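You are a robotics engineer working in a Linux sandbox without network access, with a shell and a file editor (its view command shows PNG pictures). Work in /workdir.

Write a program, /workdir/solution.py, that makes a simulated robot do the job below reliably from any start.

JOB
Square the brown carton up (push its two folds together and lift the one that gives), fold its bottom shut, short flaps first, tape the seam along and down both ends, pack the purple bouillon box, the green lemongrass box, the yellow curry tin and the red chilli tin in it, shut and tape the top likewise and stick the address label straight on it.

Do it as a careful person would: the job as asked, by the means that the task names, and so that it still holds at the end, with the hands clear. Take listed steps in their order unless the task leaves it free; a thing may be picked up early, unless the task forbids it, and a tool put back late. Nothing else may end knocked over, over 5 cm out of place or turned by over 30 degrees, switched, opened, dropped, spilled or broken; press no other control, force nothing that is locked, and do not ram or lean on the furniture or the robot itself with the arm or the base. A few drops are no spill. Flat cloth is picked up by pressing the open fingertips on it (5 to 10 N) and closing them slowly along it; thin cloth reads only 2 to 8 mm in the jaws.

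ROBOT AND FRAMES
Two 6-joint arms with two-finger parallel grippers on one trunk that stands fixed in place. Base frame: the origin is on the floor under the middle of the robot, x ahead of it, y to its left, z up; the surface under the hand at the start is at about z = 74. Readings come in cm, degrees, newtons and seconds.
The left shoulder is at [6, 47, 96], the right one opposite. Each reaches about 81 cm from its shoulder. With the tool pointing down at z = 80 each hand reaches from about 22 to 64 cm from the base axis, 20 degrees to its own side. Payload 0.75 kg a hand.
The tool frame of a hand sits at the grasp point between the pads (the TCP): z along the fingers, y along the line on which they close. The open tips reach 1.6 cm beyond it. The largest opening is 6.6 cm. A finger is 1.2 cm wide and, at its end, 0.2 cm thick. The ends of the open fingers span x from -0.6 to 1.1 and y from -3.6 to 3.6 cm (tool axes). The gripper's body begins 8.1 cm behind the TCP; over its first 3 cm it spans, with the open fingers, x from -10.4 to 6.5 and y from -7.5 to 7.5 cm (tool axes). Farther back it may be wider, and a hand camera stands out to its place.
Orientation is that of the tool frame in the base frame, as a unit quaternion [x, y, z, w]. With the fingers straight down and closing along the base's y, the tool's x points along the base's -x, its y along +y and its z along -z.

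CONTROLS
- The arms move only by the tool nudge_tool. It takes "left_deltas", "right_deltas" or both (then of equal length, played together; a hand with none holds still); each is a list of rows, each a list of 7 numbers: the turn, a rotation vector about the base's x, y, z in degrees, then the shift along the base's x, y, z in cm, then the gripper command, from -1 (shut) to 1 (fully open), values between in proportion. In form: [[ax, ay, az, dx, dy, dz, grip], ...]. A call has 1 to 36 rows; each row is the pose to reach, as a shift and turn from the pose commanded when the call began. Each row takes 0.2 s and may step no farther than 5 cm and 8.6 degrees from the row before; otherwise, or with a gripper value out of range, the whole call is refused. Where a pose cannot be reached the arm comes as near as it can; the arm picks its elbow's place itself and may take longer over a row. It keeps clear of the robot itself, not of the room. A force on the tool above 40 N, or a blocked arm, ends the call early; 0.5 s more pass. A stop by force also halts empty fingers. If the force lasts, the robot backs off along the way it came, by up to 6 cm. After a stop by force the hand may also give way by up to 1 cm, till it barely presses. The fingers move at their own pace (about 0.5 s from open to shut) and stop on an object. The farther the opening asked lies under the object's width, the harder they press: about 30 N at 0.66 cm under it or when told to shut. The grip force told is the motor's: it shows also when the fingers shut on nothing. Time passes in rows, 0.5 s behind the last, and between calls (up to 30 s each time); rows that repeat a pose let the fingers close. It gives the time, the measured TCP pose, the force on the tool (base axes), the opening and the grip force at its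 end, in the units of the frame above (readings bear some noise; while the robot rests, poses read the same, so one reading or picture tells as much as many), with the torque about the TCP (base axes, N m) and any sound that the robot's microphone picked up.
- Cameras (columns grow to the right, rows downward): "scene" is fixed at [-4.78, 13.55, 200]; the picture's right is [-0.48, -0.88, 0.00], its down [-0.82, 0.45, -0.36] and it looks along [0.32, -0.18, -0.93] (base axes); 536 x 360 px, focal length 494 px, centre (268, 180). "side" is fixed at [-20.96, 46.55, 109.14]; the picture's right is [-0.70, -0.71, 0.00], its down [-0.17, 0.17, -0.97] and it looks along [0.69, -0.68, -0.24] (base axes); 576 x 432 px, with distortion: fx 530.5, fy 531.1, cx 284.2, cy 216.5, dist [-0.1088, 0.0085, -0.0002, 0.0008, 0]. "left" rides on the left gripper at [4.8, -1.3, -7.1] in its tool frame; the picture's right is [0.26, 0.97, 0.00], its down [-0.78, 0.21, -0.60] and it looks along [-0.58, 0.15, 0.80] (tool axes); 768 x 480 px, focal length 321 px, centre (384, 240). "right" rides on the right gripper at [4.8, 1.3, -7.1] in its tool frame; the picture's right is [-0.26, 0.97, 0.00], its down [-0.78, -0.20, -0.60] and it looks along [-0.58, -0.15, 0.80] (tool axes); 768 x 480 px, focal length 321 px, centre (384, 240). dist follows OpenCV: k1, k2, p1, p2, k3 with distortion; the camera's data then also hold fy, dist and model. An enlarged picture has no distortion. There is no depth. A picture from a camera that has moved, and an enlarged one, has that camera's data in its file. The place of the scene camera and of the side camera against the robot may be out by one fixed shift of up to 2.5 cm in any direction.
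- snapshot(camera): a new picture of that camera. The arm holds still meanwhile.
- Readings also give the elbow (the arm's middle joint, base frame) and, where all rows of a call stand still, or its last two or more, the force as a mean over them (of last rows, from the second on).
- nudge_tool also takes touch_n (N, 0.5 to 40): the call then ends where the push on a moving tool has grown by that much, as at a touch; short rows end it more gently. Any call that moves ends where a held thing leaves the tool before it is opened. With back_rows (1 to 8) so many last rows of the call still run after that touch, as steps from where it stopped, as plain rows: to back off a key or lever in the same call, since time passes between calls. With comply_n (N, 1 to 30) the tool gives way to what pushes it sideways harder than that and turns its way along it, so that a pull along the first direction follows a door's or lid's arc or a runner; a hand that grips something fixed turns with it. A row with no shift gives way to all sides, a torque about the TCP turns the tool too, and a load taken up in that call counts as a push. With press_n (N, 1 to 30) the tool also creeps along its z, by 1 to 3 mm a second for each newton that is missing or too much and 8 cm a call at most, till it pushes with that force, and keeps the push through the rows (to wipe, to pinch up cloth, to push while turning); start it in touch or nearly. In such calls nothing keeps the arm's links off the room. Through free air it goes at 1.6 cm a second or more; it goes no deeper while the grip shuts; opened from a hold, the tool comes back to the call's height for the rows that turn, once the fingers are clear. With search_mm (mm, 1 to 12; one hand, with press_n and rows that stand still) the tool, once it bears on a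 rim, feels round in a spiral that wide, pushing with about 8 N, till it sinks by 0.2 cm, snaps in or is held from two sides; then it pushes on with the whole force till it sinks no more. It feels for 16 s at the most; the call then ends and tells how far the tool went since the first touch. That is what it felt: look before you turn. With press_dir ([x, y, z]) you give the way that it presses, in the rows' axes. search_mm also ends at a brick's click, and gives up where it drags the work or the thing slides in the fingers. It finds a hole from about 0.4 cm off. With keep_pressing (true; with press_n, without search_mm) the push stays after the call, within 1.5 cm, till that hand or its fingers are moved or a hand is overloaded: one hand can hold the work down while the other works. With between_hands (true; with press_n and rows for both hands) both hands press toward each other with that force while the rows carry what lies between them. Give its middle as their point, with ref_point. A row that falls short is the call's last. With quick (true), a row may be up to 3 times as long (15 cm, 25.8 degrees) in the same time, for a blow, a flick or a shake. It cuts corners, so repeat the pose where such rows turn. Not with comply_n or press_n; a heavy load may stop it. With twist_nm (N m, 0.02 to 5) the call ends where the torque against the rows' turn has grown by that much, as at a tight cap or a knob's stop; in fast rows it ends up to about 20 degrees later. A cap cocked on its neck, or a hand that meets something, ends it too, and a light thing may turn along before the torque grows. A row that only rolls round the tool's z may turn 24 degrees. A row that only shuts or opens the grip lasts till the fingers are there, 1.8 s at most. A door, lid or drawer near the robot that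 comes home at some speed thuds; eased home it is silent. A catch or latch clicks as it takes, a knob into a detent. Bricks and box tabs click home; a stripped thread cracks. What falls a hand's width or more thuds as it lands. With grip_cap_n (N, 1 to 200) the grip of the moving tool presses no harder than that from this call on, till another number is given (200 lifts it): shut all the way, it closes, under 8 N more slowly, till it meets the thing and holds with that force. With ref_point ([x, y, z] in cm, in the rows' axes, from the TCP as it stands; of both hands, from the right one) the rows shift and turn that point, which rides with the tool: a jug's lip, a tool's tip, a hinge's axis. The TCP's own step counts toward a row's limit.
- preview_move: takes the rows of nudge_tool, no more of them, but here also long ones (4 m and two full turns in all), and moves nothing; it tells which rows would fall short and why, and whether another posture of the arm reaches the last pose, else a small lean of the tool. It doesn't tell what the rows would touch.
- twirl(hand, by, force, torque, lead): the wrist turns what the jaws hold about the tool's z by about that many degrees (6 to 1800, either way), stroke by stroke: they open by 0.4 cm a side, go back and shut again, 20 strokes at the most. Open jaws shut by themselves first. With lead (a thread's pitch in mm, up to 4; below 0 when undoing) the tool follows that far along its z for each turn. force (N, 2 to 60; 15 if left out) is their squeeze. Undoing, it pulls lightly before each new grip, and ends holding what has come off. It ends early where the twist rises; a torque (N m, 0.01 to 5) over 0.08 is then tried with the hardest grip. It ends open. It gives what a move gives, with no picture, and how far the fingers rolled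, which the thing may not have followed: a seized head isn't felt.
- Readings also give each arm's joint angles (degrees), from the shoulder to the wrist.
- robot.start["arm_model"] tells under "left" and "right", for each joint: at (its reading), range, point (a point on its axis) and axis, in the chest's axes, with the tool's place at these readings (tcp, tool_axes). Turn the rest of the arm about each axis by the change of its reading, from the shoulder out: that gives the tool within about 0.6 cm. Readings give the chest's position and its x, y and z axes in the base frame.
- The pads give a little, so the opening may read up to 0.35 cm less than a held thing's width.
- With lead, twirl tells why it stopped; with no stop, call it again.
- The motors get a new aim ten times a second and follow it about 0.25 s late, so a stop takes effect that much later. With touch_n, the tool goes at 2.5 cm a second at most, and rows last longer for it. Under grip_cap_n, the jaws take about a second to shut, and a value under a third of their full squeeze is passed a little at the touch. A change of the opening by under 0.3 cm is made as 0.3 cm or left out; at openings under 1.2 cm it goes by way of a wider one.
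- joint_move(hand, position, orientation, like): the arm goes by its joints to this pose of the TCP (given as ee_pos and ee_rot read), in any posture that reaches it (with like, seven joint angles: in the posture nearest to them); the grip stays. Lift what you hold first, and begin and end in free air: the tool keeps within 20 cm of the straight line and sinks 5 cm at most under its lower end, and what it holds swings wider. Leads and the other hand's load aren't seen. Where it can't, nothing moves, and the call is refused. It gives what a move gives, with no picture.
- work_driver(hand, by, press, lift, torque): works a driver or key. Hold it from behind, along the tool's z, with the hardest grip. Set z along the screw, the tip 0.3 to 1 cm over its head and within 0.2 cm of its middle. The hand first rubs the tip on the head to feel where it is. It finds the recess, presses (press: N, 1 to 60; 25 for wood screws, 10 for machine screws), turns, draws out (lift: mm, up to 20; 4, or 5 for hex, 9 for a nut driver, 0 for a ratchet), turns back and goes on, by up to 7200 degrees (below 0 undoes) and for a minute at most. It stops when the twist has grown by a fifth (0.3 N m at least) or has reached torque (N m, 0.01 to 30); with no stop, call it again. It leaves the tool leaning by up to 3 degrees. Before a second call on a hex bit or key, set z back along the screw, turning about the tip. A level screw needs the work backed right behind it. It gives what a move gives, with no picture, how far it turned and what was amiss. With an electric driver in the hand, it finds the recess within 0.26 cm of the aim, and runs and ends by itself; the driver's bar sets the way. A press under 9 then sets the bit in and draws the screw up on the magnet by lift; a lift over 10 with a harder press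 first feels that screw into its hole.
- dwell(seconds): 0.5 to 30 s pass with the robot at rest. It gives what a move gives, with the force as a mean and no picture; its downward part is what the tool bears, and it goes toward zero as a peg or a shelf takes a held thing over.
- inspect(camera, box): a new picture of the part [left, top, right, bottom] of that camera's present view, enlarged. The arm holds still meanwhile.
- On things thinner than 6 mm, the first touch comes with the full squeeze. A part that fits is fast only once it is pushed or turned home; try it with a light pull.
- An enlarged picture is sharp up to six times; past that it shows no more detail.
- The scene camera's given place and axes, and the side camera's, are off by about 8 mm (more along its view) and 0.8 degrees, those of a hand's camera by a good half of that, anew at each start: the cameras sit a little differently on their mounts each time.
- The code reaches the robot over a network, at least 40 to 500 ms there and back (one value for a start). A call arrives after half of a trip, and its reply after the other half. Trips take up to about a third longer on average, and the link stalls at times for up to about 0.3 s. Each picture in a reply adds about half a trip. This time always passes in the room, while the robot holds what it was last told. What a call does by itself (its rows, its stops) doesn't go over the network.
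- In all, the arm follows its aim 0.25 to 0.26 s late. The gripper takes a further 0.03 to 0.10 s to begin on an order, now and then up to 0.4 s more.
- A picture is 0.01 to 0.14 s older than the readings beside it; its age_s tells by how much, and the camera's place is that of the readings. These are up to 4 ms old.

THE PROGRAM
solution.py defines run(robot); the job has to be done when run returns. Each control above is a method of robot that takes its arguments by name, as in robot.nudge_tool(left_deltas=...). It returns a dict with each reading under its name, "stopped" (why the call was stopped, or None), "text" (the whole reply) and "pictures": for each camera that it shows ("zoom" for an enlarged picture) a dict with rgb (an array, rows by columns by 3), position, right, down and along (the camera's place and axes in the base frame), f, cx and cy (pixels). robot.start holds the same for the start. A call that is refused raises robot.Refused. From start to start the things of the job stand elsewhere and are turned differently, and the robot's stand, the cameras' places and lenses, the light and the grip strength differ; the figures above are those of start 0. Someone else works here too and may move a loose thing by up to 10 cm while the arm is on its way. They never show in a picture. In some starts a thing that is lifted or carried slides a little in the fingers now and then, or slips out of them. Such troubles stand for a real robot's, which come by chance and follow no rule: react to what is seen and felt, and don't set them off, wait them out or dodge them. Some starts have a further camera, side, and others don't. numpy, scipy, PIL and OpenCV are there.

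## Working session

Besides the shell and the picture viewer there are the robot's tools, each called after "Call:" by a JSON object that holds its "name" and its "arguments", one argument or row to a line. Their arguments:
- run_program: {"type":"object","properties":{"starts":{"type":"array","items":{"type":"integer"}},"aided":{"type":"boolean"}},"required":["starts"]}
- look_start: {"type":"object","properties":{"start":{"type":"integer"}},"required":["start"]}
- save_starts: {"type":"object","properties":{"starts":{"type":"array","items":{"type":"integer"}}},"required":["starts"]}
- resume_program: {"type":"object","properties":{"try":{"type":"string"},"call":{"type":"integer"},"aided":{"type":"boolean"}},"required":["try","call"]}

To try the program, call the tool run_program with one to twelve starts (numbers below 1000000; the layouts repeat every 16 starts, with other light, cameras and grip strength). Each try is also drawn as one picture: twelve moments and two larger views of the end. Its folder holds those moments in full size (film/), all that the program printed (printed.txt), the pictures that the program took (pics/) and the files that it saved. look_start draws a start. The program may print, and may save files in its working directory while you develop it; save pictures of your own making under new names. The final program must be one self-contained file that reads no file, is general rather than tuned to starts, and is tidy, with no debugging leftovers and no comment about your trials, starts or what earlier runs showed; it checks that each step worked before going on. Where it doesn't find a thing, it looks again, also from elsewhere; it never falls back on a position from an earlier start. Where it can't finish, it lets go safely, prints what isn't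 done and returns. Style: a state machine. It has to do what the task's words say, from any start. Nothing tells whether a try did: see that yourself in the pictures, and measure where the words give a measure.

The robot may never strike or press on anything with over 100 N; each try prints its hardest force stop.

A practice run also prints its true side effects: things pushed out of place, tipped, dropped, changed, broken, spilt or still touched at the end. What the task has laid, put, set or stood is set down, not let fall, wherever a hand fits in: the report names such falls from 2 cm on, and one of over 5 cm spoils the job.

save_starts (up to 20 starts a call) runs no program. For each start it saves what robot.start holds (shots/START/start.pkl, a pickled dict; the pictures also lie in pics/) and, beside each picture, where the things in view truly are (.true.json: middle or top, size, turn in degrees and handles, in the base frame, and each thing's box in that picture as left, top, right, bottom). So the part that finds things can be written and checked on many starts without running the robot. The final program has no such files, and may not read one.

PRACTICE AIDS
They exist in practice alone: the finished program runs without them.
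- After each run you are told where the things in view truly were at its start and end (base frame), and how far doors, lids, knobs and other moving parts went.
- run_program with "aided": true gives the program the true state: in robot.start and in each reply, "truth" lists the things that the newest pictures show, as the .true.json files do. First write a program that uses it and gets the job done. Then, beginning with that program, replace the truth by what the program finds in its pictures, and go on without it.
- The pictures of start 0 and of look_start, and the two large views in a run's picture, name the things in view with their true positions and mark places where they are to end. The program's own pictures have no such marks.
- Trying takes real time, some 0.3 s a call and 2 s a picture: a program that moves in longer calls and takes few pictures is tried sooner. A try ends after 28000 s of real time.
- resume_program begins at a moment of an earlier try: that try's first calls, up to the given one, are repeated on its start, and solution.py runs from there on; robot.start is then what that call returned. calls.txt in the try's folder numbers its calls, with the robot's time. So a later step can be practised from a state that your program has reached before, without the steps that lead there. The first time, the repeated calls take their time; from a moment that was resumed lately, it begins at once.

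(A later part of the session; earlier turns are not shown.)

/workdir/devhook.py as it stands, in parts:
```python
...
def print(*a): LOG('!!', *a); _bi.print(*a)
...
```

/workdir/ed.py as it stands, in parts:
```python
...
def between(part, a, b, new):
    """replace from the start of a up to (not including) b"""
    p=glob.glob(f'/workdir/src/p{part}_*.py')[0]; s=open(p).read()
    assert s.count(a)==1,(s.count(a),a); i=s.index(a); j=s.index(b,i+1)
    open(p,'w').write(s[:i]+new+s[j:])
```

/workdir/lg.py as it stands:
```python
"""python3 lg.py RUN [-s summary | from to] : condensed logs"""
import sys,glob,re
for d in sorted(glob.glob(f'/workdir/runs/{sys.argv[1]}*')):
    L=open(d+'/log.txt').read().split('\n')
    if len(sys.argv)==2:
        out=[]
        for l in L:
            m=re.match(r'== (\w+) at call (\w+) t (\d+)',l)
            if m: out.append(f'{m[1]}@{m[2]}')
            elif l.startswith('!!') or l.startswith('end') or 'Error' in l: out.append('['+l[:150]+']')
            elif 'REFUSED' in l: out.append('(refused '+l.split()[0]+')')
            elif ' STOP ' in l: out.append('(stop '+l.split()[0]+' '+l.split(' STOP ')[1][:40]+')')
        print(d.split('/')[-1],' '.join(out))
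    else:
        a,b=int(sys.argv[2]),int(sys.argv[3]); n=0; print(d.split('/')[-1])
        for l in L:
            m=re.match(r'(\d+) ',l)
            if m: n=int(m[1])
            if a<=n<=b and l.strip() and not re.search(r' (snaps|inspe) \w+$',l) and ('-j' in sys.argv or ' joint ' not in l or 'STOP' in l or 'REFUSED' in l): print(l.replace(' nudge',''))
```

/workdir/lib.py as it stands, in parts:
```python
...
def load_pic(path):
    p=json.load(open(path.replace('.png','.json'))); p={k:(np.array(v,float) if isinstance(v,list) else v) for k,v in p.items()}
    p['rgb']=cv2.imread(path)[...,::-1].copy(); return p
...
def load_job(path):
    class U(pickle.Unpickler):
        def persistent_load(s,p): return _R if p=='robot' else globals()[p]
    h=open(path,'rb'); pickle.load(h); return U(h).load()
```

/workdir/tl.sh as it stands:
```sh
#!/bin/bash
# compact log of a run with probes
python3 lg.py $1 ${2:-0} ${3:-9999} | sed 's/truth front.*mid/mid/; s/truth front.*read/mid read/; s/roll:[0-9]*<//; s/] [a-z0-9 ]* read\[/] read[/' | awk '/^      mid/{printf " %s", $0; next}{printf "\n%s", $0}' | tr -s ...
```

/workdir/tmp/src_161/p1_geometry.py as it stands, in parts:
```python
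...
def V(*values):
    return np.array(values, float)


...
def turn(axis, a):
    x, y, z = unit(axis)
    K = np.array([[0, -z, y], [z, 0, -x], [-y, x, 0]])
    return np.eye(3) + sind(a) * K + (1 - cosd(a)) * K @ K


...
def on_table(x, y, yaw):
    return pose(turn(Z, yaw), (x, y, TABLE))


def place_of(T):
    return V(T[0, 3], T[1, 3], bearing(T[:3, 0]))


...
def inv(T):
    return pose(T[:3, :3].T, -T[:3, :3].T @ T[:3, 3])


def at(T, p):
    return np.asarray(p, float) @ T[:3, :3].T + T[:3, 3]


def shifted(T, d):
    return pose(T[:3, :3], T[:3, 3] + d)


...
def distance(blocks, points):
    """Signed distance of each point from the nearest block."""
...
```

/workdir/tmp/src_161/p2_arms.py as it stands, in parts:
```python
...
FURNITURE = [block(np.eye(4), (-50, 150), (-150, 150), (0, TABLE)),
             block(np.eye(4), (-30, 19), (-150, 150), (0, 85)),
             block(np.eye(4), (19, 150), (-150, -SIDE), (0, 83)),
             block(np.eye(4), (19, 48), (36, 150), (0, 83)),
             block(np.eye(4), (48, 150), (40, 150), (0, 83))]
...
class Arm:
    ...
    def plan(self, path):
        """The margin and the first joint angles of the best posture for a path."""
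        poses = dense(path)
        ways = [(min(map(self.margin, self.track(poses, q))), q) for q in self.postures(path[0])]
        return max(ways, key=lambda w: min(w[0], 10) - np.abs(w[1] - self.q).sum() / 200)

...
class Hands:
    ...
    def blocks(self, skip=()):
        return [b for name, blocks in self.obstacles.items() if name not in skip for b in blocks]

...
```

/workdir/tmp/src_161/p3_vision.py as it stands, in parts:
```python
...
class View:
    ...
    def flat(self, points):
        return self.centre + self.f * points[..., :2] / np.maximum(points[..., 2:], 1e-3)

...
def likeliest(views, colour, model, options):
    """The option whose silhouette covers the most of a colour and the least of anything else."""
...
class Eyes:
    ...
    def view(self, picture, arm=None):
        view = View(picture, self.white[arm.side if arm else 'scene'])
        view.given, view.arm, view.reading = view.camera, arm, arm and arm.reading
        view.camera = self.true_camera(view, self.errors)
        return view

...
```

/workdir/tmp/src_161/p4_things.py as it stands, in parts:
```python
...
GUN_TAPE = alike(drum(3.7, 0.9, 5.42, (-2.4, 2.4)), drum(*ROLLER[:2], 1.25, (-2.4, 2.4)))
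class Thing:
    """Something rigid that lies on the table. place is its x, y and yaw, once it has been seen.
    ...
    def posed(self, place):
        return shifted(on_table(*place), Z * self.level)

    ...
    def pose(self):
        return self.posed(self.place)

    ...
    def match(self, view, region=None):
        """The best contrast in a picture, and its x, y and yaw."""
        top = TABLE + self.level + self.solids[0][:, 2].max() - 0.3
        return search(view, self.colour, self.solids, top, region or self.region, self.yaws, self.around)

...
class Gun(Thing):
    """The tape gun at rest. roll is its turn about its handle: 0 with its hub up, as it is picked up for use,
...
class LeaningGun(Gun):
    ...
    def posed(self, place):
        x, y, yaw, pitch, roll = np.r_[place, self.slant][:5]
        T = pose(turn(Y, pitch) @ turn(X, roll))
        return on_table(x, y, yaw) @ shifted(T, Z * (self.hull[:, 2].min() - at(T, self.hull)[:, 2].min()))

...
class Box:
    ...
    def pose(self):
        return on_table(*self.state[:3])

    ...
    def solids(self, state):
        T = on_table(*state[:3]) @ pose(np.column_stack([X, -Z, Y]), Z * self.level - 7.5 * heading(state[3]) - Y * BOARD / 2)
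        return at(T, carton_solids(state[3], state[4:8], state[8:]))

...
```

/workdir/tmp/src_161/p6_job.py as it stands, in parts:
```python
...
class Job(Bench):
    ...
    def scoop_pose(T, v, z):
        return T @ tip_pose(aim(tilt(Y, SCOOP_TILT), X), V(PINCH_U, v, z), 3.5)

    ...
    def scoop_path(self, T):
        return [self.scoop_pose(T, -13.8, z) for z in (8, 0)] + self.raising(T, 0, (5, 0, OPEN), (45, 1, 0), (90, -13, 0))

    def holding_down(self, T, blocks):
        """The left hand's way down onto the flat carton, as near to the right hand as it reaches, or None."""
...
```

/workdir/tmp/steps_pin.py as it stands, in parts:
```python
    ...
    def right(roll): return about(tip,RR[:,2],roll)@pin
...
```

```bash
cd /workdir && sed -n 478,530p src/p6_job.py; echo ...; sed -n 640,775p src/p6_job.py; ls tmp/*.py | tr '\n' ' '
```

```text
        first, last = bearing(grip - arm.shoulder), bearing(aside - arm.shoulder)
        above = lambda t: arm.shoulder + heading(first + t * (last - first)) * 38 + Z * 21
        path = [pose(R, grip + (above(0) - grip) * (1 - cosd(a), 1 - cosd(a), sind(a))) for a in (20, 40, 60, 90)]
        path[0][:3, :3] = home[:3, :3]
        total = (box.state[2] - 90 - bearing(R[:, 0])) % 360 - 360 * (wrap(bearing(R[:, 0]) - first) < 0)
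        path += [pose(turn(Z, total * k / 4) @ R, above(k / 8)) for k in range(1, 5)]
        return path + [pose(box.pose[:3, :3] @ aim(tilt(Y, 55), -Y), aside)]

    def fetch_gun(self):
        """Lift the gun by its handle, so that it hangs nose down. Next to the carton the hand leans away from it."""
        arm, gun, self.taped = self.right, self.gun, False
        self.locate([gun], [arm])
        grip = lambda twist, roll: gun.pose @ pose(turn(X, roll) @ aim(-Z, heading(twist)), HANDLE + Z * (GUN_LEVEL + 0.1))
        path = lambda how: [shifted(grip(*how), Z * 9), grip(*how)] + self.gun_lift(grip(*how))

        def worth(how):
            room = distance(self.box.blocks(), np.vstack([at(T, arm.shapes[-1]) for T in path(how)[:2]])).min()
            return min(arm.plan(path(how))[0], 4) + 6 * min(room, 1.3) - norm(how) / 10
        how = max(product(range(-18, 17, 2), range(0, 19, 6)), key=worth)
        arm.grip(OPEN, hold=0)
        arm.goto(path(how))
        self.sight(gun, arm)
        arm.move(grip(*how), cm=1.5)
        arm.grip(0, grip_cap_n=200)
        if not 1.4 < arm.width < 3:
            raise Trouble('missed the gun\'s handle')
        if self.gun_home is None:
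            self.gun_home = grip(*how)
        self.gun_grip, self.put_back = pose(aim(V(cosd(GUN_ANGLE), 0, -sind(GUN_ANGLE)), X), HANDLE - Z * 0.4), self.lay_gun
        arm.move(path(how)[2:], deg=8, loaded=True, carrying=True)
        del self.hands.obstacles[gun.name]
        return 'hang_gun'

    def hang_gun(self):
        """Measure how the gun hangs; in a lighter grip, swivel it to the angle at which the arm reaches both ends of the carton."""
        arm, wrist = self.right, pose(p=-HAND * Z)
        show = self.with_gun(17, 2.5, 3)
        for swivels in range(3):
            arm.move(show, cm=2.5, deg=4, hold=3, loaded=True, carrying=True)
            if not self.see_gun(range(-30, 57, 2)):
                raise Trouble('cannot see how the gun hangs')
            miss = np.degrees(np.arccos(self.gun_grip[0, 2])) - GUN_ANGLE
            if abs(miss) < 5 or swivels == 2:
                break
            arm.grip(0, grip_cap_n=6)
            arm.move(show @ wrist @ pose(turn(Y, 15 * np.sign(miss) - 2)) @ inv(wrist), deg=3, hold=3, loaded=True, carrying=True)
            arm.grip(0, grip_cap_n=200)
            self.gun_grip = self.gun_grip @ pose(turn(Y, miss))
        self.sag = np.zeros(3)
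        self.roll((17, 2.5, 3), cm=1.5)
        self.see_gun()
        return 'tape'

...
    def gun_bed(self):
        """The pose in which the gun lay when it was taken."""
        return on_table(*place_of(self.gun_home @ pose(np.diag([1, -1, -1]), HANDLE * (-1, 1, 0))))

    def lay_gun(self):
        """Set the gun's nose on the table where it lay, and lower the handle."""
        arm, home = self.right, self.gun_home
        if arm.width < 1.4:
            raise Trouble('the gun has slipped from the hand')
        x = at(inv(self.box.pose), at(arm.pose @ inv(self.gun_grip), ROLLER))[0]
        out = min(4, 46 - norm((home[:3, 3] - arm.shoulder)[:2]))
        lay = [shifted(home, home[:3, 0] * s + Z * (z - 3)) for s, z in
               ((out, 26), (out, 19.5), (out - 3.4, 16.3), (out - 6.5, 12), ((out - 6.5) / 2, 7.3), (0, 3.2))]
        over = [(-15, 2.5, 42)] * int(x < -12) + [(max(x, -11), 4, 25 * (x < 0)), (max(x, 0), 4, 0), (14, 4, 0)]
        arm.move([self.with_gun(*w) for w in over] + self.gun_lift(home)[-2:2:-1] + lay[:1], deg=8, loaded=True, carrying=True)
        arm.move(lay[1:], cm=1.5, loaded=True, carrying=True)
        arm.held = np.zeros((0, 3))
        arm.grip(OPEN)
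        arm.shift(Z * 11, loaded=True)
        self.gun.place = place_of(self.gun_bed)
        self.note(self.gun)

    def return_gun(self):
        self.park(self.left)
        self.put_back = None
        self.lay_gun()
        return 'find_gun'

    def find_gun(self):
        """Check that the gun is back in its place; if it has fallen, see where and how it lies, and rescue it."""
        self.park(self.left, self.right)
        sought = (20, 78, -68, -2), range(-180, 180, 4)
        guns, leaning = [Gun(roll, *sought) for roll in (0, 180, -90)], LeaningGun(*sought)
        for view in self.views(guns[0].region, [self.right]) if self.gun_home is not None else ():
            lying = max(guns[:2], key=lambda gun: gun.match(view))
            found = [gun for gun in (lying, guns[2]) if self.confirm(gun, view, gun.seek(view))]
            if not (found or self.confirm(leaning, view, leaning.seek(view))):
                continue
            gun = max(found, key=lambda gun: gun.share - gun.least, default=leaning)
            self.note(gun)
            if gun.roll == 0 and (gap(gun.pose, self.gun_bed) < (3.5, 15)).all():
                self.gun.place, self.gun_home, self.rescues = gun.place, None, 0
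            elif self.rescues < RESCUES:
                self.rescues += 1
                self.rescue_gun(gun)
                return 'find_gun'
            break
        return 'check_tape' if self.taped else 'hold_shut'

    def rescue_gun(self, gun):
        """Lift the gun by the end of its handle, so that it hangs, and lay it in its place: with its hub up if the arm can turn it so,
        else the other way up for a second go. If it stood on its edge, tip it over there."""
        arm, bed = self.right, self.gun_bed
        high = arm.shoulder + unit((bed[:3, 3] - arm.shoulder) * (1, 1, 0)) * 38 + Z * 21

        def approach(roll, x, twist, lean, camera):
            p = at(gun.rest, V(x, HANDLE[1], 0))
            grip = gun.pose @ pose(turn(X, roll) @ aim(tilt(X, lean), camera * heading(twist)), V(*p[:2], max(p[2], 2.5)))
            return [grip @ pose(p=-7 * Z), grip]

        def path(flip, hold, short, skew, round_about):
            (over, grip), x, camera = approach(*hold), hold[1], hold[-1]
            nose = lambda a, z: V(15.4 - short * a / 72, HANDLE[1], z)
            lay = [bed @ pose(turn(Z, skew)) @ pose(aim(tilt(X, b), camera * flip * X), nose(a, z) + turn(Y, a) @ V(x - 15.4, 0, GUN_LEVEL))
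                   for a, z, b in ((72, 5, 35), (72, 0, 35), (55, 0, 25), (38, 0, 10), (20, 0, 0), (0, 0.2, -10))]
            if gun.standing:
                lay[-1] = pose(turn(bed[:3, 0], 45 * flip) @ lay[-1][:3, :3], lay[-1][:3, 3] + Z * 1.5)
            R, p, yaw = grip[:3, :3], grip[:3, 3], wrap(bearing(lay[0][:3, 1]) - bearing(grip[:3, 1]))
            yaw -= 360 * np.sign(yaw) * round_about
            lift = [pose(R, p + (high - p) * (1 - cosd(a), 1 - cosd(a), sind(a))) for a in (20, 40, 60)]
            swing = [pose(turn(Z, yaw * t) @ aim(-Z, R[:, 0]), high) for t in np.linspace(0, 1, 7)]
            return [over, grip] + lift + swing + lay

        def free(way, *parts):
            """The hand may go farther to the side of the table than elsewhere, as far as the gun's own place was free."""
            blocks, hand = self.hands.blocks([gun.name]) + list(parts), np.vstack([at(T, arm.shapes[5]) for T in way])
            return (distance(blocks + FURNITURE[:2] + arm.base, hand).min() > 0.35
                    and self.hands.allows(arm, way, blocks, 5, min(-2.5, bed[1, 3] - 8 + SIDE)))
        self.see_box()
        holds = product((0, 20, -20, 40, -40), (-13.3, -11, -8.5), (0, 14, -14), (0, 20, -20, 40, -40, 55), (1, -1))
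        untried = lambda grip: not any((gap(grip, F) < (3, 25)).all() for _, F in self.failed)
        holds = [hold for hold in holds if untried(approach(*hold)[1]) and free(approach(*hold), *gun.blocks()[1:])]
        plans = product((-1, 1) if gun.roll == 180 else (1, -1), holds[:40], (0, 8), (0, 9, -9), (0, 1))
        hangs_well = lambda flip, hold, *_: flip > 0 or hold[1] < -12
        how = next((how for how in plans if hangs_well(*how) and free(path(*how))), None)
        if how is None:
            self.drag_gun(gun, high)
            return
        arm.grip(5, hold=0)
        arm.goto(path(*how))
        self.sight(gun, arm)
        way = path(*how)
        self.failed.append((arm, way[1]))
        arm.move(way[:2], cm=1.5)
        arm.grip(0, grip_cap_n=200)
        if not 1.4 < arm.width < 3.8:
            raise Trouble('missed the gun\'s handle')
        self.failed.clear()

        def lower():
            arm.move(way[-6:], cm=1.5, loaded=True, carrying=True)
            arm.grip(5)
        self.put_back = lower
        arm.move(way[2:-5], cm=2, loaded=True, carrying=True)
        self.put_back = None
        lower()
        arm.shift(Z * 11, loaded=True)
        self.gun.place = place_of(bed)
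        self.note(self.gun)

    def drag_gun(self, gun, toward):
        """Bring a handle that cannot be got at nearer to a point: the fingertips press on the roll of a lying gun and push that of a standing one."""
        arm, blocks = self.right, self.hands.blocks([gun.name])
        tape, tail = at(gun.pose @ gun.rest, GUN_TAPE), at(gun.pose, (-13, HANDLE[1], 0))
        room = lambda d: min(1.5, distance(blocks + FURNITURE[1:] + arm.base, np.vstack([gun.points, *tape]) + d).min())
        pull = max((heading(a) * cm for a in range(0, 360, 20) for cm in (7, 11)),
                   key=lambda d: 2 * (room(d / 2) + room(d)) - norm((tail + d - toward)[:2]))
        top = V(*tape[0].mean(0)[:2], tape[0][:, 2].max()) - gun.standing * (5 * unit(pull) + 2 * Z)
        poses = [tip_pose(aim(tilt((top - arm.shoulder) * (1, 1, 0), lean), heading(gun.place[2] + a)), top)
                 for lean in (10, 25, 40, -10) for a in (90, 270, 0, 180)]
        paths = [[shifted(T, d) for d in (Z * 7, Z * (0.4 if gun.standing else 1.5), pull)] for T in poses]
        path = next((path for path in paths if self.hands.allows(arm, path, blocks, 3, -3.5)), None)
        if path is None:
            raise Trouble('no way to get at the fallen gun')
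        arm.grip(3, hold=0)
        arm.goto(path)
        arm.move(path[1], cm=1.5)
        if not gun.standing:
            arm.feel(-Z, 4)
        arm.move([shifted(arm.goal, d - Z * 0.4) for d in (0, pull)], cm=1, loaded=True)
        arm.shift(Z * 9, loaded=True)
        gun.place[:2] += pull[:2]
        self.note(gun)

    def check_tape(self):
        box = self.box
tmp/an1.py tmp/ask.py tmp/br.py tmp/bx.py tmp/c.py tmp/cl.py tmp/covstat.py tmp/cv.py tmp/d.py tmp/e1.py tmp/eg.py tmp/el.py tmp/ext.py tmp/fg.py tmp/fg2.py tmp/fixture.py tmp/fixture2.py tmp/fov.py tmp/fx_creep.py tmp/fx_drops.py tmp/fx_tuck.py tmp/g120.py tmp/g150.py tmp/g150b.py tmp/gp.py tmp/gp2.py tmp/gs.py tmp/gunreach.py tmp/hd.py tmp/k1.py tmp/k2.py tmp/lab.py tmp/lab2.py tmp/lb.py tmp/lean.py tmp/m77.py tmp/mc.py tmp/mc2.py tmp/mc3.py tmp/mc4.py tmp/mv.py tmp/pk.py tmp/r1.py tmp/rg.py tmp/rg2.py tmp/rl.py tmp/rt.py tmp/sc.py tmp/sc2.py tmp/sf.py tmp/sf2.py tmp/sf3.py tmp/sf4.py tmp/solution_151.py tmp/sp.py tmp/sp2.py tmp/st.py tmp/st1.py tmp/st2.py tmp/steps_pin.py tmp/t.py tmp/t1.py tmp/t10.py tmp/t11.py tmp/t12.py tmp/t13.py tmp/t14.py tmp/t2.py tmp/t3.py tmp/t4.py tmp/t5.py tmp/t6.py tmp/t7.py tmp/t8.py tmp/t9.py tmp/top.py tmp/tp.py tmp/tri.py tmp/ug.py tmp/x1.py tmp/x2.py tmp/x3.py tmp/x4.py tmp/x5.py tmp/x6.py tmp/x7.py tmp/x79.py 
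```

```bash
cd /workdir && python3 - <<'EOF'
from ed import *
between(4, '''    def seek(self, view):
        """Of a standing gun''', '\n\nclass LeaningGun', '''    def near(self, place, shifts, yaws):
        """Places round one, turned about the middle of the first solid."""
        middle = pose(p=self.solids[0].mean(0) * (1, 1, 0))
        return [place_of(on_table(*place) @ middle @ pose(turn(Z, yaw), (x, y, 0)) @ inv(middle)) for x, y, yaw in product(shifts, shifts, yaws)]

    def fit(self, views, place, *how):
        return any(Thing.fit(self, views, start, *how) for start in self.near(place, [0], [0] if self.standing else (0, 6, -6)))

    def seek(self, view):
        """Of a standing gun only the sloping handle is sure to show red; the roll of tape tells which way round it is."""
        place = super().seek(view)
        if place is None or not self.standing:
            return place
        near = lambda yaw: self.near(place, range(-3, 4), range(yaw - 40, yaw + 41, 5))
        ways = [likeliest([view], 'red', lambda x: at(self.posed(x), self.solids), near(yaw)) for yaw in (0, 180)]
        return likeliest([view], 'tape', lambda x: at(self.posed(x) @ self.rest, GUN_TAPE), ways)
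''')
EOF
sed -n 80,125p src/p4_things.py; cat lib.py; ls runs/162_start1133/pics | sed -n 1,400p | grep png | tr '\n' ' ' | cut -c1-2500; ls runs/162_start1133/job*
```

```text
        score, *place = self.match(view, region)
        return V(*place) if score > 0.3 else None


class Gun(Thing):
    """The tape gun at rest. roll is its turn about its handle: 0 with its hub up, as it is picked up for use,
    180 with its plate up, and -90 when it stands on the tape and the end of the handle."""

    # The round hub matches at any yaw, so much of the handle must be seen.
    POINTS_ON_LAST = 30

    def __init__(self, roll, region, yaws):
        red, least, rise, level = {0: (GUN_RED, 0.55, 0, GUN_LEVEL), 180: (RED_BESIDE_PLATE, 0.4, 0, GUN_LEVEL),
                                   -90: (GUN_RED[1:], 0.57, 21.5, 4.9)}[roll]
        self.roll, self.standing, self.rest = roll, rise > 0, pose(turn(Y, -rise) @ turn(X, roll), Z * level)
        extents = ((-15.4, -2), (-3, -0.6), (-1.7, 1.7)), ((-1.8, 9.2), (-4.6, 6.4), (-3, 3.1), 5.5), ((-3, 15.4), (-6.3, -1), (-3, 2.6))
        super().__init__('tape gun', 'red', at(self.rest, red), extents, region, yaws, least=least)

    def blocks(self):
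        return [block(self.pose @ self.rest, *extent) for extent in self.extents]

    def near(self, place, shifts, yaws):
        """Places round one, turned about the middle of the first solid."""
        middle = pose(p=self.solids[0].mean(0) * (1, 1, 0))
        return [place_of(on_table(*place) @ middle @ pose(turn(Z, yaw), (x, y, 0)) @ inv(middle)) for x, y, yaw in product(shifts, shifts, yaws)]

    def fit(self, views, place, *how):
        return any(Thing.fit(self, views, start, *how) for start in self.near(place, [0], [0] if self.standing else (0, 6, -6)))

    def seek(self, view):
        """Of a standing gun only the sloping handle is sure to show red; the roll of tape tells which way round it is."""
        place = super().seek(view)
        if place is None or not self.standing:
            return place
        near = lambda yaw: self.near(place, range(-3, 4), range(yaw - 40, yaw + 41, 5))
        ways = [likeliest([view], 'red', lambda x: at(self.posed(x), self.solids), near(yaw)) for yaw in (0, 180)]
        return likeliest([view], 'tape', lambda x: at(self.posed(x) @ self.rest, GUN_TAPE), ways)


class LeaningGun(Gun):
    """A fallen gun that shows its hub, but leans on something; slant holds its pitch and roll."""

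    def __init__(self, region, yaws):
        super().__init__(0, region, yaws)
        self.roll, self.slant, self.hull = None, (0, 0), at(self.rest, np.vstack([GUN_RED[1], *GUN_TAPE]))

"""exec the parts into one namespace: from lib import *"""
import glob,os,sys,pickle,json,time
for _f in sorted(glob.glob('/workdir/src/p*.py')): exec(compile(open(_f).read(),_f,'exec'),globals())
np.set_printoptions(precision=2,suppress=True,linewidth=170)
def load_pic(path):
    p=json.load(open(path.replace('.png','.json'))); p={k:(np.array(v,float) if isinstance(v,list) else v) for k,v in p.items()}
    p['rgb']=cv2.imread(path)[...,::-1].copy(); return p
def drawn(view,solids,colour=None):
    im=np.ascontiguousarray(view.rgb[...,::-1]); S=view.local(np.array(solids))
    for uv,W in view.outlines(S).values(): cv2.polylines(im,[np.round(uv*8).astype(np.int32)],True,(255,200,0),1,cv2.LINE_AA,3)
    r=colour and view.rim(S)
    if r:
        st=np.maximum(r[4],.9); f,g,h=find_edges(view.tint(colour),view.hidden(colour),r[2],r[3]*st[:,None],5); hit=g&(np.abs(f*st/r[4])<2.5)
        for p,a,b in zip(r[2],hit,h):
            if a or not b: cv2.circle(im,tuple(np.round(p).astype(int).tolist()),2,(0,255,0) if a else (0,0,255),-1)
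    return im
class _R:
    start={}; Refused=KeyError
def load_job(path):
    class U(pickle.Unpickler):
        def persistent_load(s,p): return _R if p=='robot' else globals()[p]
    h=open(path,'rb'); pickle.load(h); return U(h).load()
578_zoom.png 579_zoom.png 580_scene.png 581_zoom.png 582_zoom.png 583_zoom.png 584_scene.png 585_zoom.png 588_right.png 592_left.png 596_left.png 600_right.png 604_left.png 608_right.png 613_right.png 623_zoom.png 624_right.png 633_right.png 635_zoom.png 636_zoom.png 637_scene.png 638_zoom.png 639_zoom.png 644_left.png 645_zoom.png 662_zoom.png 663_zoom.png 664_scene.png 665_zoom.png 666_zoom.png 672_right.png 683_zoom.png 684_right.png 693_right.png 695_zoom.png 696_zoom.png 697_scene.png 698_zoom.png 702_left.png 715_zoom.png 716_zoom.png 717_scene.png 718_zoom.png 724_right.png 734_zoom.png 735_right.png 743_right.png 744_zoom.png 748_zoom.png 749_right.png 756_zoom.png 757_right.png 765_zoom.png 766_left.png 767_right.png 770_zoom.png 771_left.png 777_zoom.png 778_left.png 779_right.png 788_zoom.png 789_left.png 790_right.png 796_zoom.png 797_left.png 802_zoom.png 803_left.png 804_scene.png 805_zoom.png 808_right.png 814_left.png 815_zoom.png 820_left.png 821_zoom.png 823_left.png 824_zoom.png 833_zoom.png 834_left.png 835_left.png 836_zoom.png 843_zoom.png 844_left.png 865_scene.png 866_zoom.png 867_zoom.png 868_zoom.png 869_zoom.png 872_right.png 881_scene.png 882_zoom.png 883_zoom.png 884_zoom.png 885_zoom.png 888_right.png 897_scene.png 898_zoom.png 899_zoom.png 900_zoom.png 901_zoom.png 905_left.png 909_right.png 911_zoom.png 912_scene.png 913_zoom.png 917_left.png 927_zoom.png 928_right.png 941_zoom.png 942_zoom.png 
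runs/162_start1133/job_1012.5_pack.pkl
runs/162_start1133/job_1049.2_short_flaps.pkl
runs/162_start1133/job_1104.7_long_flaps.pkl
runs/162_start1133/job_1144.0_fetch_gun.pkl
runs/162_start1133/job_1166.7_hang_gun.pkl
runs/162_start1133/job_1179.0_tape.pkl
runs/162_start1133/job_1237.6_return_gun.pkl
runs/162_start1133/job_1264.0_find_gun.pkl
runs/162_start1133/job_1300.6_find_gun.pkl
runs/162_start1133/job_1337.3_find_gun.pkl
runs/162_start1133/job_1340.3_check_tape.pkl
runs/162_start1133/job_1358.4_stick_label.pkl
runs/162_start1133/job_1412.7_check_label.pkl
runs/162_start1133/job_835.2_pack.pkl
runs/162_start1133/job_905.5_pack.pkl
runs/162_start1133/job_941.9_pack.pkl
runs/162_start1133/job_982.0_pack.pkl
```

```bash
cd /workdir && cat > tmp/g162.py <<'EOF'
from lib import *
job=load_job('runs/162_start1133/job_1264.0_find_gun.pkl')
for a,b in ((865,866),(881,882),(897,898)):
    v=job.eyes.view(load_pic(f'runs/162_start1133/pics/{a}_scene.png')); z=job.eyes.view(load_pic(f'runs/162_start1133/pics/{b}_zoom.png'))
    for roll in (0,180,-90):
        g=Gun(roll,(20,78,-68,-2),range(-180,180,4)); p=g.seek(v)
        print(roll,g.match(v)[0],p, p is not None and g.fit([z],p,1.0), g.place, g.share)
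EOF
PYTHONPATH=.:$PYTHONPATH python3 tmp/g162.py; grep '^!!\|^==' runs/161_start1095/log.txt | head -50
```

```text
0 0.7561598420143127 [ 54.67 -58.33  -4.  ] True [ 54.53 -59.13   6.26] 0.9518072289156626
180 0.4464035630226135 [  36.67  -57.33 -180.  ] True [ 37.06 -60.87 185.19] 0.6037735849056604
-90 0.5695151090621948 [ 37.49 -60.55 175.  ] False None 0.0
0 0.774703860282898 [ 54.33 -58.33  -4.  ] True [ 54.24 -58.9    6.81] 0.9425287356321839
180 0.4658912718296051 [  36.33  -57.33 -180.  ] True [ 36.8  -60.81 185.76] 0.6153846153846154
-90 0.5966936349868774 [ 37.13 -61.33 180.  ] False None 0.0
0 0.7789632081985474 [ 54.67 -58.33  -4.  ] True [ 54.79 -58.97   7.11] 0.9186046511627907
180 0.4547172784805298 [  37.    -57.33 -180.  ] True [ 37.37 -60.91 185.68] 0.5660377358490566
-90 0.5782498121261597 [ 37.83 -60.89 175.  ] True [ 38.25 -60.33 171.67] 0.8108108108108109
== survey at call None t 0 cpu 0
== calibrate at call 3 t 6 cpu 1
== take_stock at call 68 t 88 cpu 5
== make_room at call 68 t 88 cpu 5
== make_room at call 105 t 125 cpu 11
== make_room at call 131 t 154 cpu 13
== make_room at call 146 t 168 cpu 15
== make_room at call 164 t 182 cpu 15
!! make_room: the carton did not follow the hand
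== make_room at call 189 t 200 cpu 16
== make_room at call 205 t 214 cpu 17
!! make_room: the carton did not follow the hand
== make_room at call 230 t 232 cpu 18
== make_room at call 247 t 246 cpu 19
!! make_room: the carton did not follow the hand
== make_room at call 272 t 264 cpu 20
== make_room at call 289 t 279 cpu 21
== make_room at call 308 t 295 cpu 22
== stand_up at call 308 t 295 cpu 23
== square at call 344 t 345 cpu 23
== short_flaps at call 363 t 390 cpu 24
== long_flaps at call 415 t 461 cpu 26
== fetch_gun at call 437 t 491 cpu 27
== hang_gun at call 448 t 512 cpu 28
== tape at call 458 t 522 cpu 29
== return_gun at call 496 t 576 cpu 30
== find_gun at call 503 t 600 cpu 30
== check_tape at call 504 t 603 cpu 31
== turn_over at call 518 t 618 cpu 32
== open_top at call 531 t 643 cpu 32
== pack at call 568 t 692 cpu 34
!! pack: the purple bouillon box is not where it was
== pack at call 591 t 714 cpu 40
== pack at call 619 t 748 cpu 45
!! pack: no free way for the right arm
== pack at call 648 t 789 cpu 57
!! pack: no free way for the right arm
== pack at call 679 t 841 cpu 79
== pack at call 712 t 882 cpu 84
== pack at call 738 t 912 cpu 87
== pack at call 770 t 947 cpu 88
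== pack at call 795 t 978 cpu 90
== pack at call 827 t 1020 cpu 97
== pack at call 847 t 1042 cpu 98
== short_flaps at call 877 t 1075 cpu 99
== long_flaps at call 910 t 1126 cpu 101
== fetch_gun at call 933 t 1158 cpu 102
== hang_gun at call 944 t 1180 cpu 103
== tape at call 948 t 1183 cpu 104
== return_gun at call 994 t 1244 cpu 105
```

```bash
cd /workdir && ./tl.sh 161_start1095 146 310 170 | grep -v 'green\|purple\|yellow\| red\|let_go'
```

```text
161_start1095
 fit 148_045 card share 0.97 n 366 x[50.6 -15.3 -104.5] sd 0.03
 truth front[50.1 -15.5 74.2] yaw -104.0 tilt 0 
== make_room at call 146 t 168 cpu 15
 fit 150_046 card share 0.96 n 365 x[50.6 -15.3 -104.6] sd 0.03
 truth front[50.1 -15.5 74.2] yaw -104.0 tilt 0 
155 170s make_room:1526 R1 tip[33.3 -69.5 105 ] lag[0.1 -0 0 ] a0 F[5 -3 1] w6.61
 fit 157_051 card share 0.97 n 103 x[50.6 -15.4 -104.3] sd 0.08 mid[48.2 -22.8 74.7] b0 f0 l0 r-0 sq2
158 174s make_room:1529 R3 tip[48.5 -22.8 75.9] lag[0.2 0.1 0.1] a0 F[0 2 2] w6.61
159 175s make_room:1530 R2 tip[48.5 -22.8 75.5] lag[0.2 0.1 0.2] a1 F[-2 -0 3] w6.61
160 176s make_room:1530 R2 tip[48.5 -22.8 75.4] lag[0.1 0.1 -0.1] a0 F[-5 -4 10] w6.61
161 177s make_room:1530 R2 tip[48.6 -22.8 75.4] lag[0.1 0.1 -0.5] a0 F[-8 -4 14] w6.59
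162 179s make_room:1532 R6 tip[48 -22.7 75.4] lag[-0.8 0.1 -0.8] a1 F[7 3 4] w6.61
163 180s make_room:1533 R4 tip[47.2 -22.5 81.5] lag[0.1 -0.1 0.1] a0 F[-0 1 -5] w6.61
 fit 166_052 card share 0.97 n 360 x[50.2 -15.2 -105.1] sd 0.03
 truth front[49.7 -15.4 74.2] yaw -105.0 tilt 0 
== make_room at call 164 t 182 cpu 15
 fit 168_053 card share 0.98 n 365 x[50.2 -15.2 -105.1] sd 0.03
 truth front[49.7 -15.4 74.2] yaw -105.0 tilt 0 
173 184s make_room:1526 R1 tip[33.3 -69.5 105 ] lag[0.1 -0 0.1] a0 F[1 -2 -1] w6.61
 fit 175_058 card share 0.97 n 104 x[50.2 -15.3 -104.9] sd 0.09 mid[47.8 -22.6 74.7] b0 f0 l0 r-0 sq2
176 188s make_room:1529 R3 tip[48.1 -22.6 75.9] lag[0.2 0.1 0.1] a1 F[0 0 2] w6.61
177 189s make_room:1530 R2 tip[48 -22.7 75.6] lag[0.2 0.1 0.1] a1 F[-1 -1 2] w6.61
178 190s make_room:1530 R2 tip[48.3 -22.6 75.4] lag[-0 0 -0.1] a0 F[0 1 6] w6.59
179 191s make_room:1530 R2 tip[48.3 -22.5 75.4] lag[-0.1 -0 -0.5] a0 F[-3 -1 10] w6.61
180 194s make_room:1532 R12 tip[48.3 -21.7 75.4] lag[-0 -0.7 -0.8] a1 F[-9 -3 12] w6.59
181 195s make_room:1533 R4 tip[48.3 -22.5 81.5] lag[-0.1 0 0.2] a0 F[1 1 -5] w6.61
 fit 184_059 card share 0.97 n 380 x[50.8 -14.3 -104.4] sd 0.03
 truth front[50.3 -14.5 74.2] yaw -104.0 tilt 0 
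 make_room:1537
 truth front[ 50.3 -14.5 74.2] yaw -104.0 tilt 0 
!! make_room: the carton did not follow the hand
== make_room at call 189 t 200 cpu 16
 fit 191_060 card share 0.97 n 370 x[50.8 -14.3 -104.4] sd 0.03
 truth front[50.3 -14.5 74.2] yaw -104.0 tilt 0 
196 202s make_room:1526 R1 tip[33.2 -69.5 105.1] lag[0.1 -0.1 -0 ] a0 F[3 -3 1] w6.61
 fit 198_065 card share 0.98 n 102 x[50.8 -14.4 -104.2] sd 0.08 mid[48.5 -21.8 74.7] b0 f0 l0 r-0 sq2
199 206s make_room:1529 R3 tip[48.9 -21.6 76 ] lag[0.1 -0 0 ] a0 F[0 1 2] w6.61
200 207s make_room:1530 R2 tip[48.9 -21.6 75.6] lag[0.1 0 0 ] a0 F[-0 1 3] w6.61
201 208s make_room:1530 R2 tip[48.9 -21.6 75.4] lag[0.1 -0 -0.1] a0 F[-0 -0 7] w6.61
202 208s make_room:1530 R2 tip[49 -21.6 75.4] lag[-0.1 -0.1 -0.5] a0 F[-1 -1 11] w6.59
203 210s make_room:1532 R6 tip[48.5 -20.7 75.4] lag[-1 0.6 -0.8] a1 F[8 2 3] w6.61
204 212s make_room:1533 R4 tip[47.4 -20 81.5] lag[0.1 -0.1 0.1] a0 F[-1 1 -5] w6.61
 fit 207_066 card share 0.98 n 363 x[50.4 -13.4 -104.9] sd 0.03
 truth front[49.9 -13.5 74.2] yaw -105.0 tilt 0 
== make_room at call 205 t 214 cpu 17
 fit 209_067 card share 0.99 n 366 x[50.4 -13.4 -104.9] sd 0.03
 truth front[49.9 -13.5 74.2] yaw -105.0 tilt 0 
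214 216s make_room:1526 R1 tip[33.2 -69.4 104.9] lag[0 -0.1 0 ] a0 F[3 -3 -2] w6.61
 fit 216_072 card share 0.99 n 109 x[50.3 -13.4 -104.7] sd 0.08 mid[48. -20.8 74.7] b0 f0 l0 r-0 sq2
217 220s make_room:1529 R3 tip[48.2 -20.9 75.8] lag[0.3 0.1 0.2] a1 F[-3 -1 3] w6.61
218 220s make_room:1530 R2 tip[48.4 -20.7 75.8] lag[0 0 -0.1] a0 F[0 0 2] w6.61
219 221s make_room:1530 R2 tip[48.4 -20.7 75.4] lag[0.1 0 -0.1] a0 F[1 -1 4] w6.61
220 222s make_room:1530 R2 tip[48.5 -20.7 75.4] lag[-0.1 0 -0.5] a1 F[-2 -0 9] w6.59
221 225s make_room:1532 R12 tip[48.5 -19.8 75.4] lag[0 -0.8 -0.8] a1 F[-9 -5 12] w6.57
222 227s make_room:1533 R4 tip[48.5 -20.7 81.6] lag[-0 0.1 0 ] a0 F[1 0 -5] w6.61
 fit 225_073 card share 0.98 n 349 x[50.9 -12.5 -104.9] sd 0.03
 truth front[50.4 -12.6 74.2] yaw -105.0 tilt 0 
 make_room:1537
 truth front[ 50.4 -12.6 74.2] yaw -105.0 tilt 0 
!! make_room: the carton did not follow the hand
== make_room at call 230 t 232 cpu 18
 fit 232_074 card share 0.99 n 351 x[50.9 -12.5 -104.9] sd 0.03
 truth front[50.4 -12.6 74.2] yaw -105.0 tilt 0 
237 233s make_room:1526 R1 tip[33.2 -69.5 105.1] lag[0.1 -0.1 -0.1] a0 F[3 -3 -1] w6.61
 fit 239_079 card share 0.98 n 105 x[50.8 -12.6 -104.7] sd 0.09 mid[48.5 -19.9 74.7] b0 f0 l0 r-0 sq2
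240 237s make_room:1529 R3 tip[48.9 -19.8 76 ] lag[0 -0 -0] a0 F[1 1 3] w6.61
241 238s make_room:1530 R2 tip[48.8 -19.9 75.6] lag[0.1 0.1 0 ] a0 F[0 0 2] w6.61
242 239s make_room:1530 R2 tip[48.8 -19.9 75.4] lag[0 0.1 -0.1] a0 F[-1 -2 6] w6.61
243 240s make_room:1530 R2 tip[49 -19.8 75.4] lag[-0.1 0 -0.5] a0 F[-3 -2 10] w6.61
244 241s make_room:1530 R2 tip[49 -19.8 75.4] lag[-0.1 0 -0.8] a0 F[-7 -6 17] w6.61
245 243s make_room:1532 R6 tip[48.1 -20.6 75.4] lag[-0.6 -0.6 -1.1] a2 F[7 5 4] w6.59
246 244s make_room:1533 R4 tip[47.6 -21.2 81.2] lag[-0.1 -0 0.1] a0 F[2 2 -4] w6.61
 fit 249_080 card share 0.97 n 358 x[50.2 -13.2 -105.4] sd 0.03
 truth front[49.7 -13.4 74.2] yaw -105.0 tilt 0 
== make_room at call 247 t 246 cpu 19
 fit 251_081 card share 0.99 n 365 x[50.2 -13.2 -105.4] sd 0.03
 truth front[49.7 -13.4 74.2] yaw -105.0 tilt 0 
256 249s make_room:1526 R1 tip[33.3 -69.5 105.1] lag[0.1 -0.1 -0 ] a0 F[2 -2 -1] w6.61
 fit 258_086 card share 0.98 n 103 x[50.1 -13.3 -105.1] sd 0.08 mid[47.8 -20.6 74.7] b0 f0 l0 r-0 sq2
259 252s make_room:1529 R3 tip[48 -20.6 75.9] lag[0.2 0.1 0.1] a1 F[-1 -0 2] w6.61
260 253s make_room:1530 R2 tip[48 -20.6 75.7] lag[0.2 0.1 -0 ] a1 F[-2 -0 4] w6.61
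261 254s make_room:1530 R2 tip[48.1 -20.6 75.4] lag[0.1 0 -0.1] a1 F[-2 -0 4] w6.61
262 255s make_room:1530 R2 tip[48.1 -20.5 75.4] lag[0.1 0 -0.5] a0 F[-4 -2 10] w6.61
263 258s make_room:1532 R12 tip[48.3 -19.7 75.4] lag[-0.1 -0.7 -0.8] a1 F[-9 -3 10] w6.57
264 259s make_room:1533 R4 tip[48.2 -20.6 81.6] lag[-0 0.1 0 ] a0 F[0 0 -5] w6.61
 fit 267_087 card share 0.99 n 358 x[50.9 -12.2 -105. ] sd 0.03
 truth front[50.4 -12.4 74.2] yaw -105.0 tilt 0 
 make_room:1537
 truth front[ 50.4 -12.4 74.2] yaw -105.0 tilt 0 
!! make_room: the carton did not follow the hand
== make_room at call 272 t 264 cpu 20
 fit 274_088 card share 0.99 n 355 x[50.9 -12.2 -105. ] sd 0.03
 truth front[50.4 -12.4 74.2] yaw -105.0 tilt 0 
279 266s make_room:1526 R1 tip[33.3 -69.5 105.2] lag[0.1 -0.1 -0.1] a0 F[3 -2 -1] w6.61
 fit 281_093 card share 1.00 n 101 x[50.8 -12.3 -104.7] sd 0.09 mid[48.5 -19.6 74.7] b0 f0 l0 r-0 sq2
282 270s make_room:1529 R3 tip[48.8 -19.6 76 ] lag[0.1 0 -0 ] a1 F[-1 0 2] w6.61
283 271s make_room:1530 R2 tip[48.8 -19.6 75.7] lag[0.1 0 -0 ] a1 F[0 0 2] w6.61
284 272s make_room:1530 R2 tip[48.8 -19.6 75.4] lag[0.1 0 -0.1] a1 F[-1 -1 4] w6.61
285 273s make_room:1530 R2 tip[48.9 -19.5 75.4] lag[0 -0 -0.5] a0 F[-5 -2 10] w6.61
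286 274s make_room:1530 R2 tip[49 -19.5 75.4] lag[-0.1 -0.1 -0.8] a0 F[-6 -3 14] w6.59
287 276s make_room:1532 R6 tip[48.1 -20.3 75.4] lag[-0.5 -0.6 -1.1] a2 F[6 6 3] w6.59
288 277s make_room:1533 R4 tip[47.5 -21 81.3] lag[-0 0 0] a0 F[0 0 -4] w6.61
 fit 291_094 card share 0.99 n 356 x[50.2 -13. -105.3] sd 0.03
 truth front[49.7 -13.2 74.2] yaw -105.0 tilt 0 
== make_room at call 289 t 279 cpu 21
 fit 293_095 card share 0.98 n 352 x[50.2 -13. -105.3] sd 0.03
 truth front[49.7 -13.2 74.2] yaw -105.0 tilt 0 
298 281s make_room:1526 R1 tip[33.3 -69.5 105 ] lag[0.1 -0.1 0 ] a0 F[1 -1 -3] w6.61
 fit 300_100 card share 0.98 n 104 x[50.1 -13.1 -105.1] sd 0.08 mid[47.8 -20.4 74.7] b0 f0 l0 r-0 sq2
301 285s make_room:1529 R3 tip[48.1 -20.3 76.1] lag[0 -0 -0.1] a0 F[-0 1 3] w6.61
302 286s make_room:1530 R2 tip[48.1 -20.3 75.8] lag[-0 -0 -0.2] a0 F[1 1 2] w6.61
303 287s make_room:1530 R2 tip[48.1 -20.4 75.4] lag[0.1 0 -0.1] a0 F[-1 -0 4] w6.61
304 288s make_room:1530 R2 tip[48.2 -20.3 75.4] lag[-0 -0 -0.5] a0 F[-3 -2 10] w6.59
305 289s make_room:1530 R2 tip[48.2 -20.3 75.4] lag[-0.1 -0 -0.8] a0 F[-7 -4 17] w6.59
306 292s make_room:1532 R12 tip[48.4 -19.2 75.4] lag[-0.1 -1 -1.1] a1 F[-11 -4 15] w6.57
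307 293s make_room:1533 R4 tip[48.2 -20.3 81.2] lag[-0 0 0.1] a0 F[1 1 -5] w6.61
 fit 310_101 card share 0.99 n 349 x[50.5 -11.9 -103.5] sd 0.03
 truth front[50. -12. 74.2] yaw -103.0 tilt 0 
== make_room at call 308 t 295 cpu 22
```

```bash
cd /workdir && for r in runs/14[5-7]_* runs/15[13]_* runs/161_*; do f=$r/log.txt; [ -f $f ] && echo -n "$(basename $r):$(grep -c 'did not follow' $f)/$(grep -c '^== make_room' $f) "; done; echo; ls runs/161_start1095/job*make_room*; cat > tmp/sp3.py <<'EOF'
from lib import *
job=load_job(sys.argv[1]); s=job
fixed=s.gun.blocks()+s.label.blocks()
print(s.flat.place, s.edge)
for a in (-4,0,4,8,12):
  print('a',a)
  for x in np.arange(-4.5,3.1,1.5):
    row=''
    for y in np.arange(-6,6.1,1.5):
        middle = at(s.flat.pose, 7.5 * X) + (x, y, 0)
        place = place_of(pose(turn(Z, s.flat.place[2] + a), middle) @ pose(p=-7.5 * X)); T=on_table(*place)
        start = s.scoop_pose(T, -13.8, 0); hand = at(start, s.right.shapes[-1])
        def why(spare):
            m=[start[0, 3] - s.edge + 1.5, distance(FURNITURE[1:], hand).min() + 0.3, distance(fixed, hand).min() - 0.5]
            if min(m)<spare: return 'efg'[int(np.argmin(m))]
            if s.right.plan(s.scoop_path(T))[0] <= 5 + spare * 3: return 'r'
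            if not s.holding_down(shifted(T, V(1, -1, 0) * (0.4 + 0.6 * spare)), fixed): return 'h'
            return '.'
        row+=' '+why(0)+why(0.9)+why(1.8)
    print('%5.1f'%x,row)
EOF
PYTHONPATH=.:$PYTHONPATH python3 tmp/sp3.py $(ls runs/161_start1095/job_18*make_room* | head -1)
```

```text
145_start120:0/1 145_start121:0/2 145_start125:0/4 145_start128:0/4 145_start132:0/2 145_start133:0/3 145_start134:0/2 145_start135:0/5 145_start142:0/3 145_start143:0/2 146_start136:0/1 146_start137:0/2 146_start138:0/2 146_start139:0/2 146_start140:0/4 146_start141:0/6 146_start144:0/4 146_start145:0/4 146_start146:0/2 146_start147:0/4 146_start152:0/1 146_start168:0/1 147_start148:0/2 147_start149:0/4 147_start150:0/6 147_start151:0/6 147_start152:0/1 147_start153:0/2 147_start154:0/2 147_start155:0/2 147_start156:0/5 147_start157:0/4 147_start158:0/4 147_start159:0/2 153_start160:0/4 153_start162:0/2 161_start1000:0/1 161_start1051:0/2 161_start1064:0/1 161_start1071:0/2 161_start1074:0/2 161_start1080:0/1 161_start1095:3/12 161_start1108:0/2 161_start1117:0/6 161_start1132:0/4 161_start1133:0/4 161_start1137:0/3 
runs/161_start1095/job_125.4_make_room.pkl
runs/161_start1095/job_154.0_make_room.pkl
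runs/161_start1095/job_168.3_make_room.pkl
runs/161_start1095/job_182.1_make_room.pkl
runs/161_start1095/job_199.9_make_room.pkl
runs/161_start1095/job_213.9_make_room.pkl
runs/161_start1095/job_231.6_make_room.pkl
runs/161_start1095/job_246.4_make_room.pkl
runs/161_start1095/job_264.3_make_room.pkl
runs/161_start1095/job_279.2_make_room.pkl
runs/161_start1095/job_295.2_make_room.pkl
runs/161_start1095/job_87.7_make_room.pkl
[  50.24  -15.21 -105.13] 22.075071723373622
a -4
 -4.5  fff fff fff fff fff fff fff fff fff
 -3.0  fff fff fff fff fff fff fff fff fff
 -1.5  hff hff hff hff .ff .ff .ff .ff .ff
  0.0  hhh hhh hhh hhh .hh ..h ... ... ...
  1.5  hhh hhh hhh hhh hhh .hh ... ... ...
  3.0  hhh hhh hhh hhh hhh hhh hhh ..h .hh
a 0
 -4.5  fff fff fff fff fff fff fff fff fff
 -3.0  fff fff fff fff fff fff fff fff fff
 -1.5  hff hff hff .ff .ff .ff .ff .ff .ff
  0.0  hhh hhh hhh hhh .hh ... ... ... ...
  1.5  hhh hhh hhh hhh hhh ..h ... ... ...
  3.0  hhh hhh hhh hhh hhh hhh ..h ..h ..h
a 4
 -4.5  fff fff fff fff fff fff fff fff fff
 -3.0  fff fff fff fff fff fff fff fff fff
 -1.5  hhf hhf hhf .hf ..f ..f ..f ..f ..f
  0.0  hhh hhh hhh hhh ..h ... ... ... ...
  1.5  hhh hhh hhh hhh .hh ..h ... ... ...
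  3.0  hhh hhh hhh hhh hhh .hh ... ... ...
a 8
 -4.5  fff fff fff fff fff fff fff fff fff
 -3.0  fff fff fff fff fff fff fff fff fff
 -1.5  hhf hhf hhf ..f ..f ..f ..f ..f ..f
  0.0  hhh hhh hhh hhh ..h ... ... ... ...
  1.5  hhh hhh hhh hhh .hh ... ... ... ...
  3.0  hhh hhh hhh hhh hhh .hh ... ... ...
a 12
 -4.5  fff fff fff fff fff fff fff fff fff
 -3.0  hff hff .ff .ff .ff .ff .ff .ff .ff
 -1.5  hhf hhf hhf ..f ..f ..f ..f ..f ..f
  0.0  hhh hhh hhh .hh ..h ... ... ... ...
  1.5  hhh hhh hhh hhh .hh ... ... ... ...
  3.0  hhh hhh hhh hhh hhh ..h ... ... ...
```

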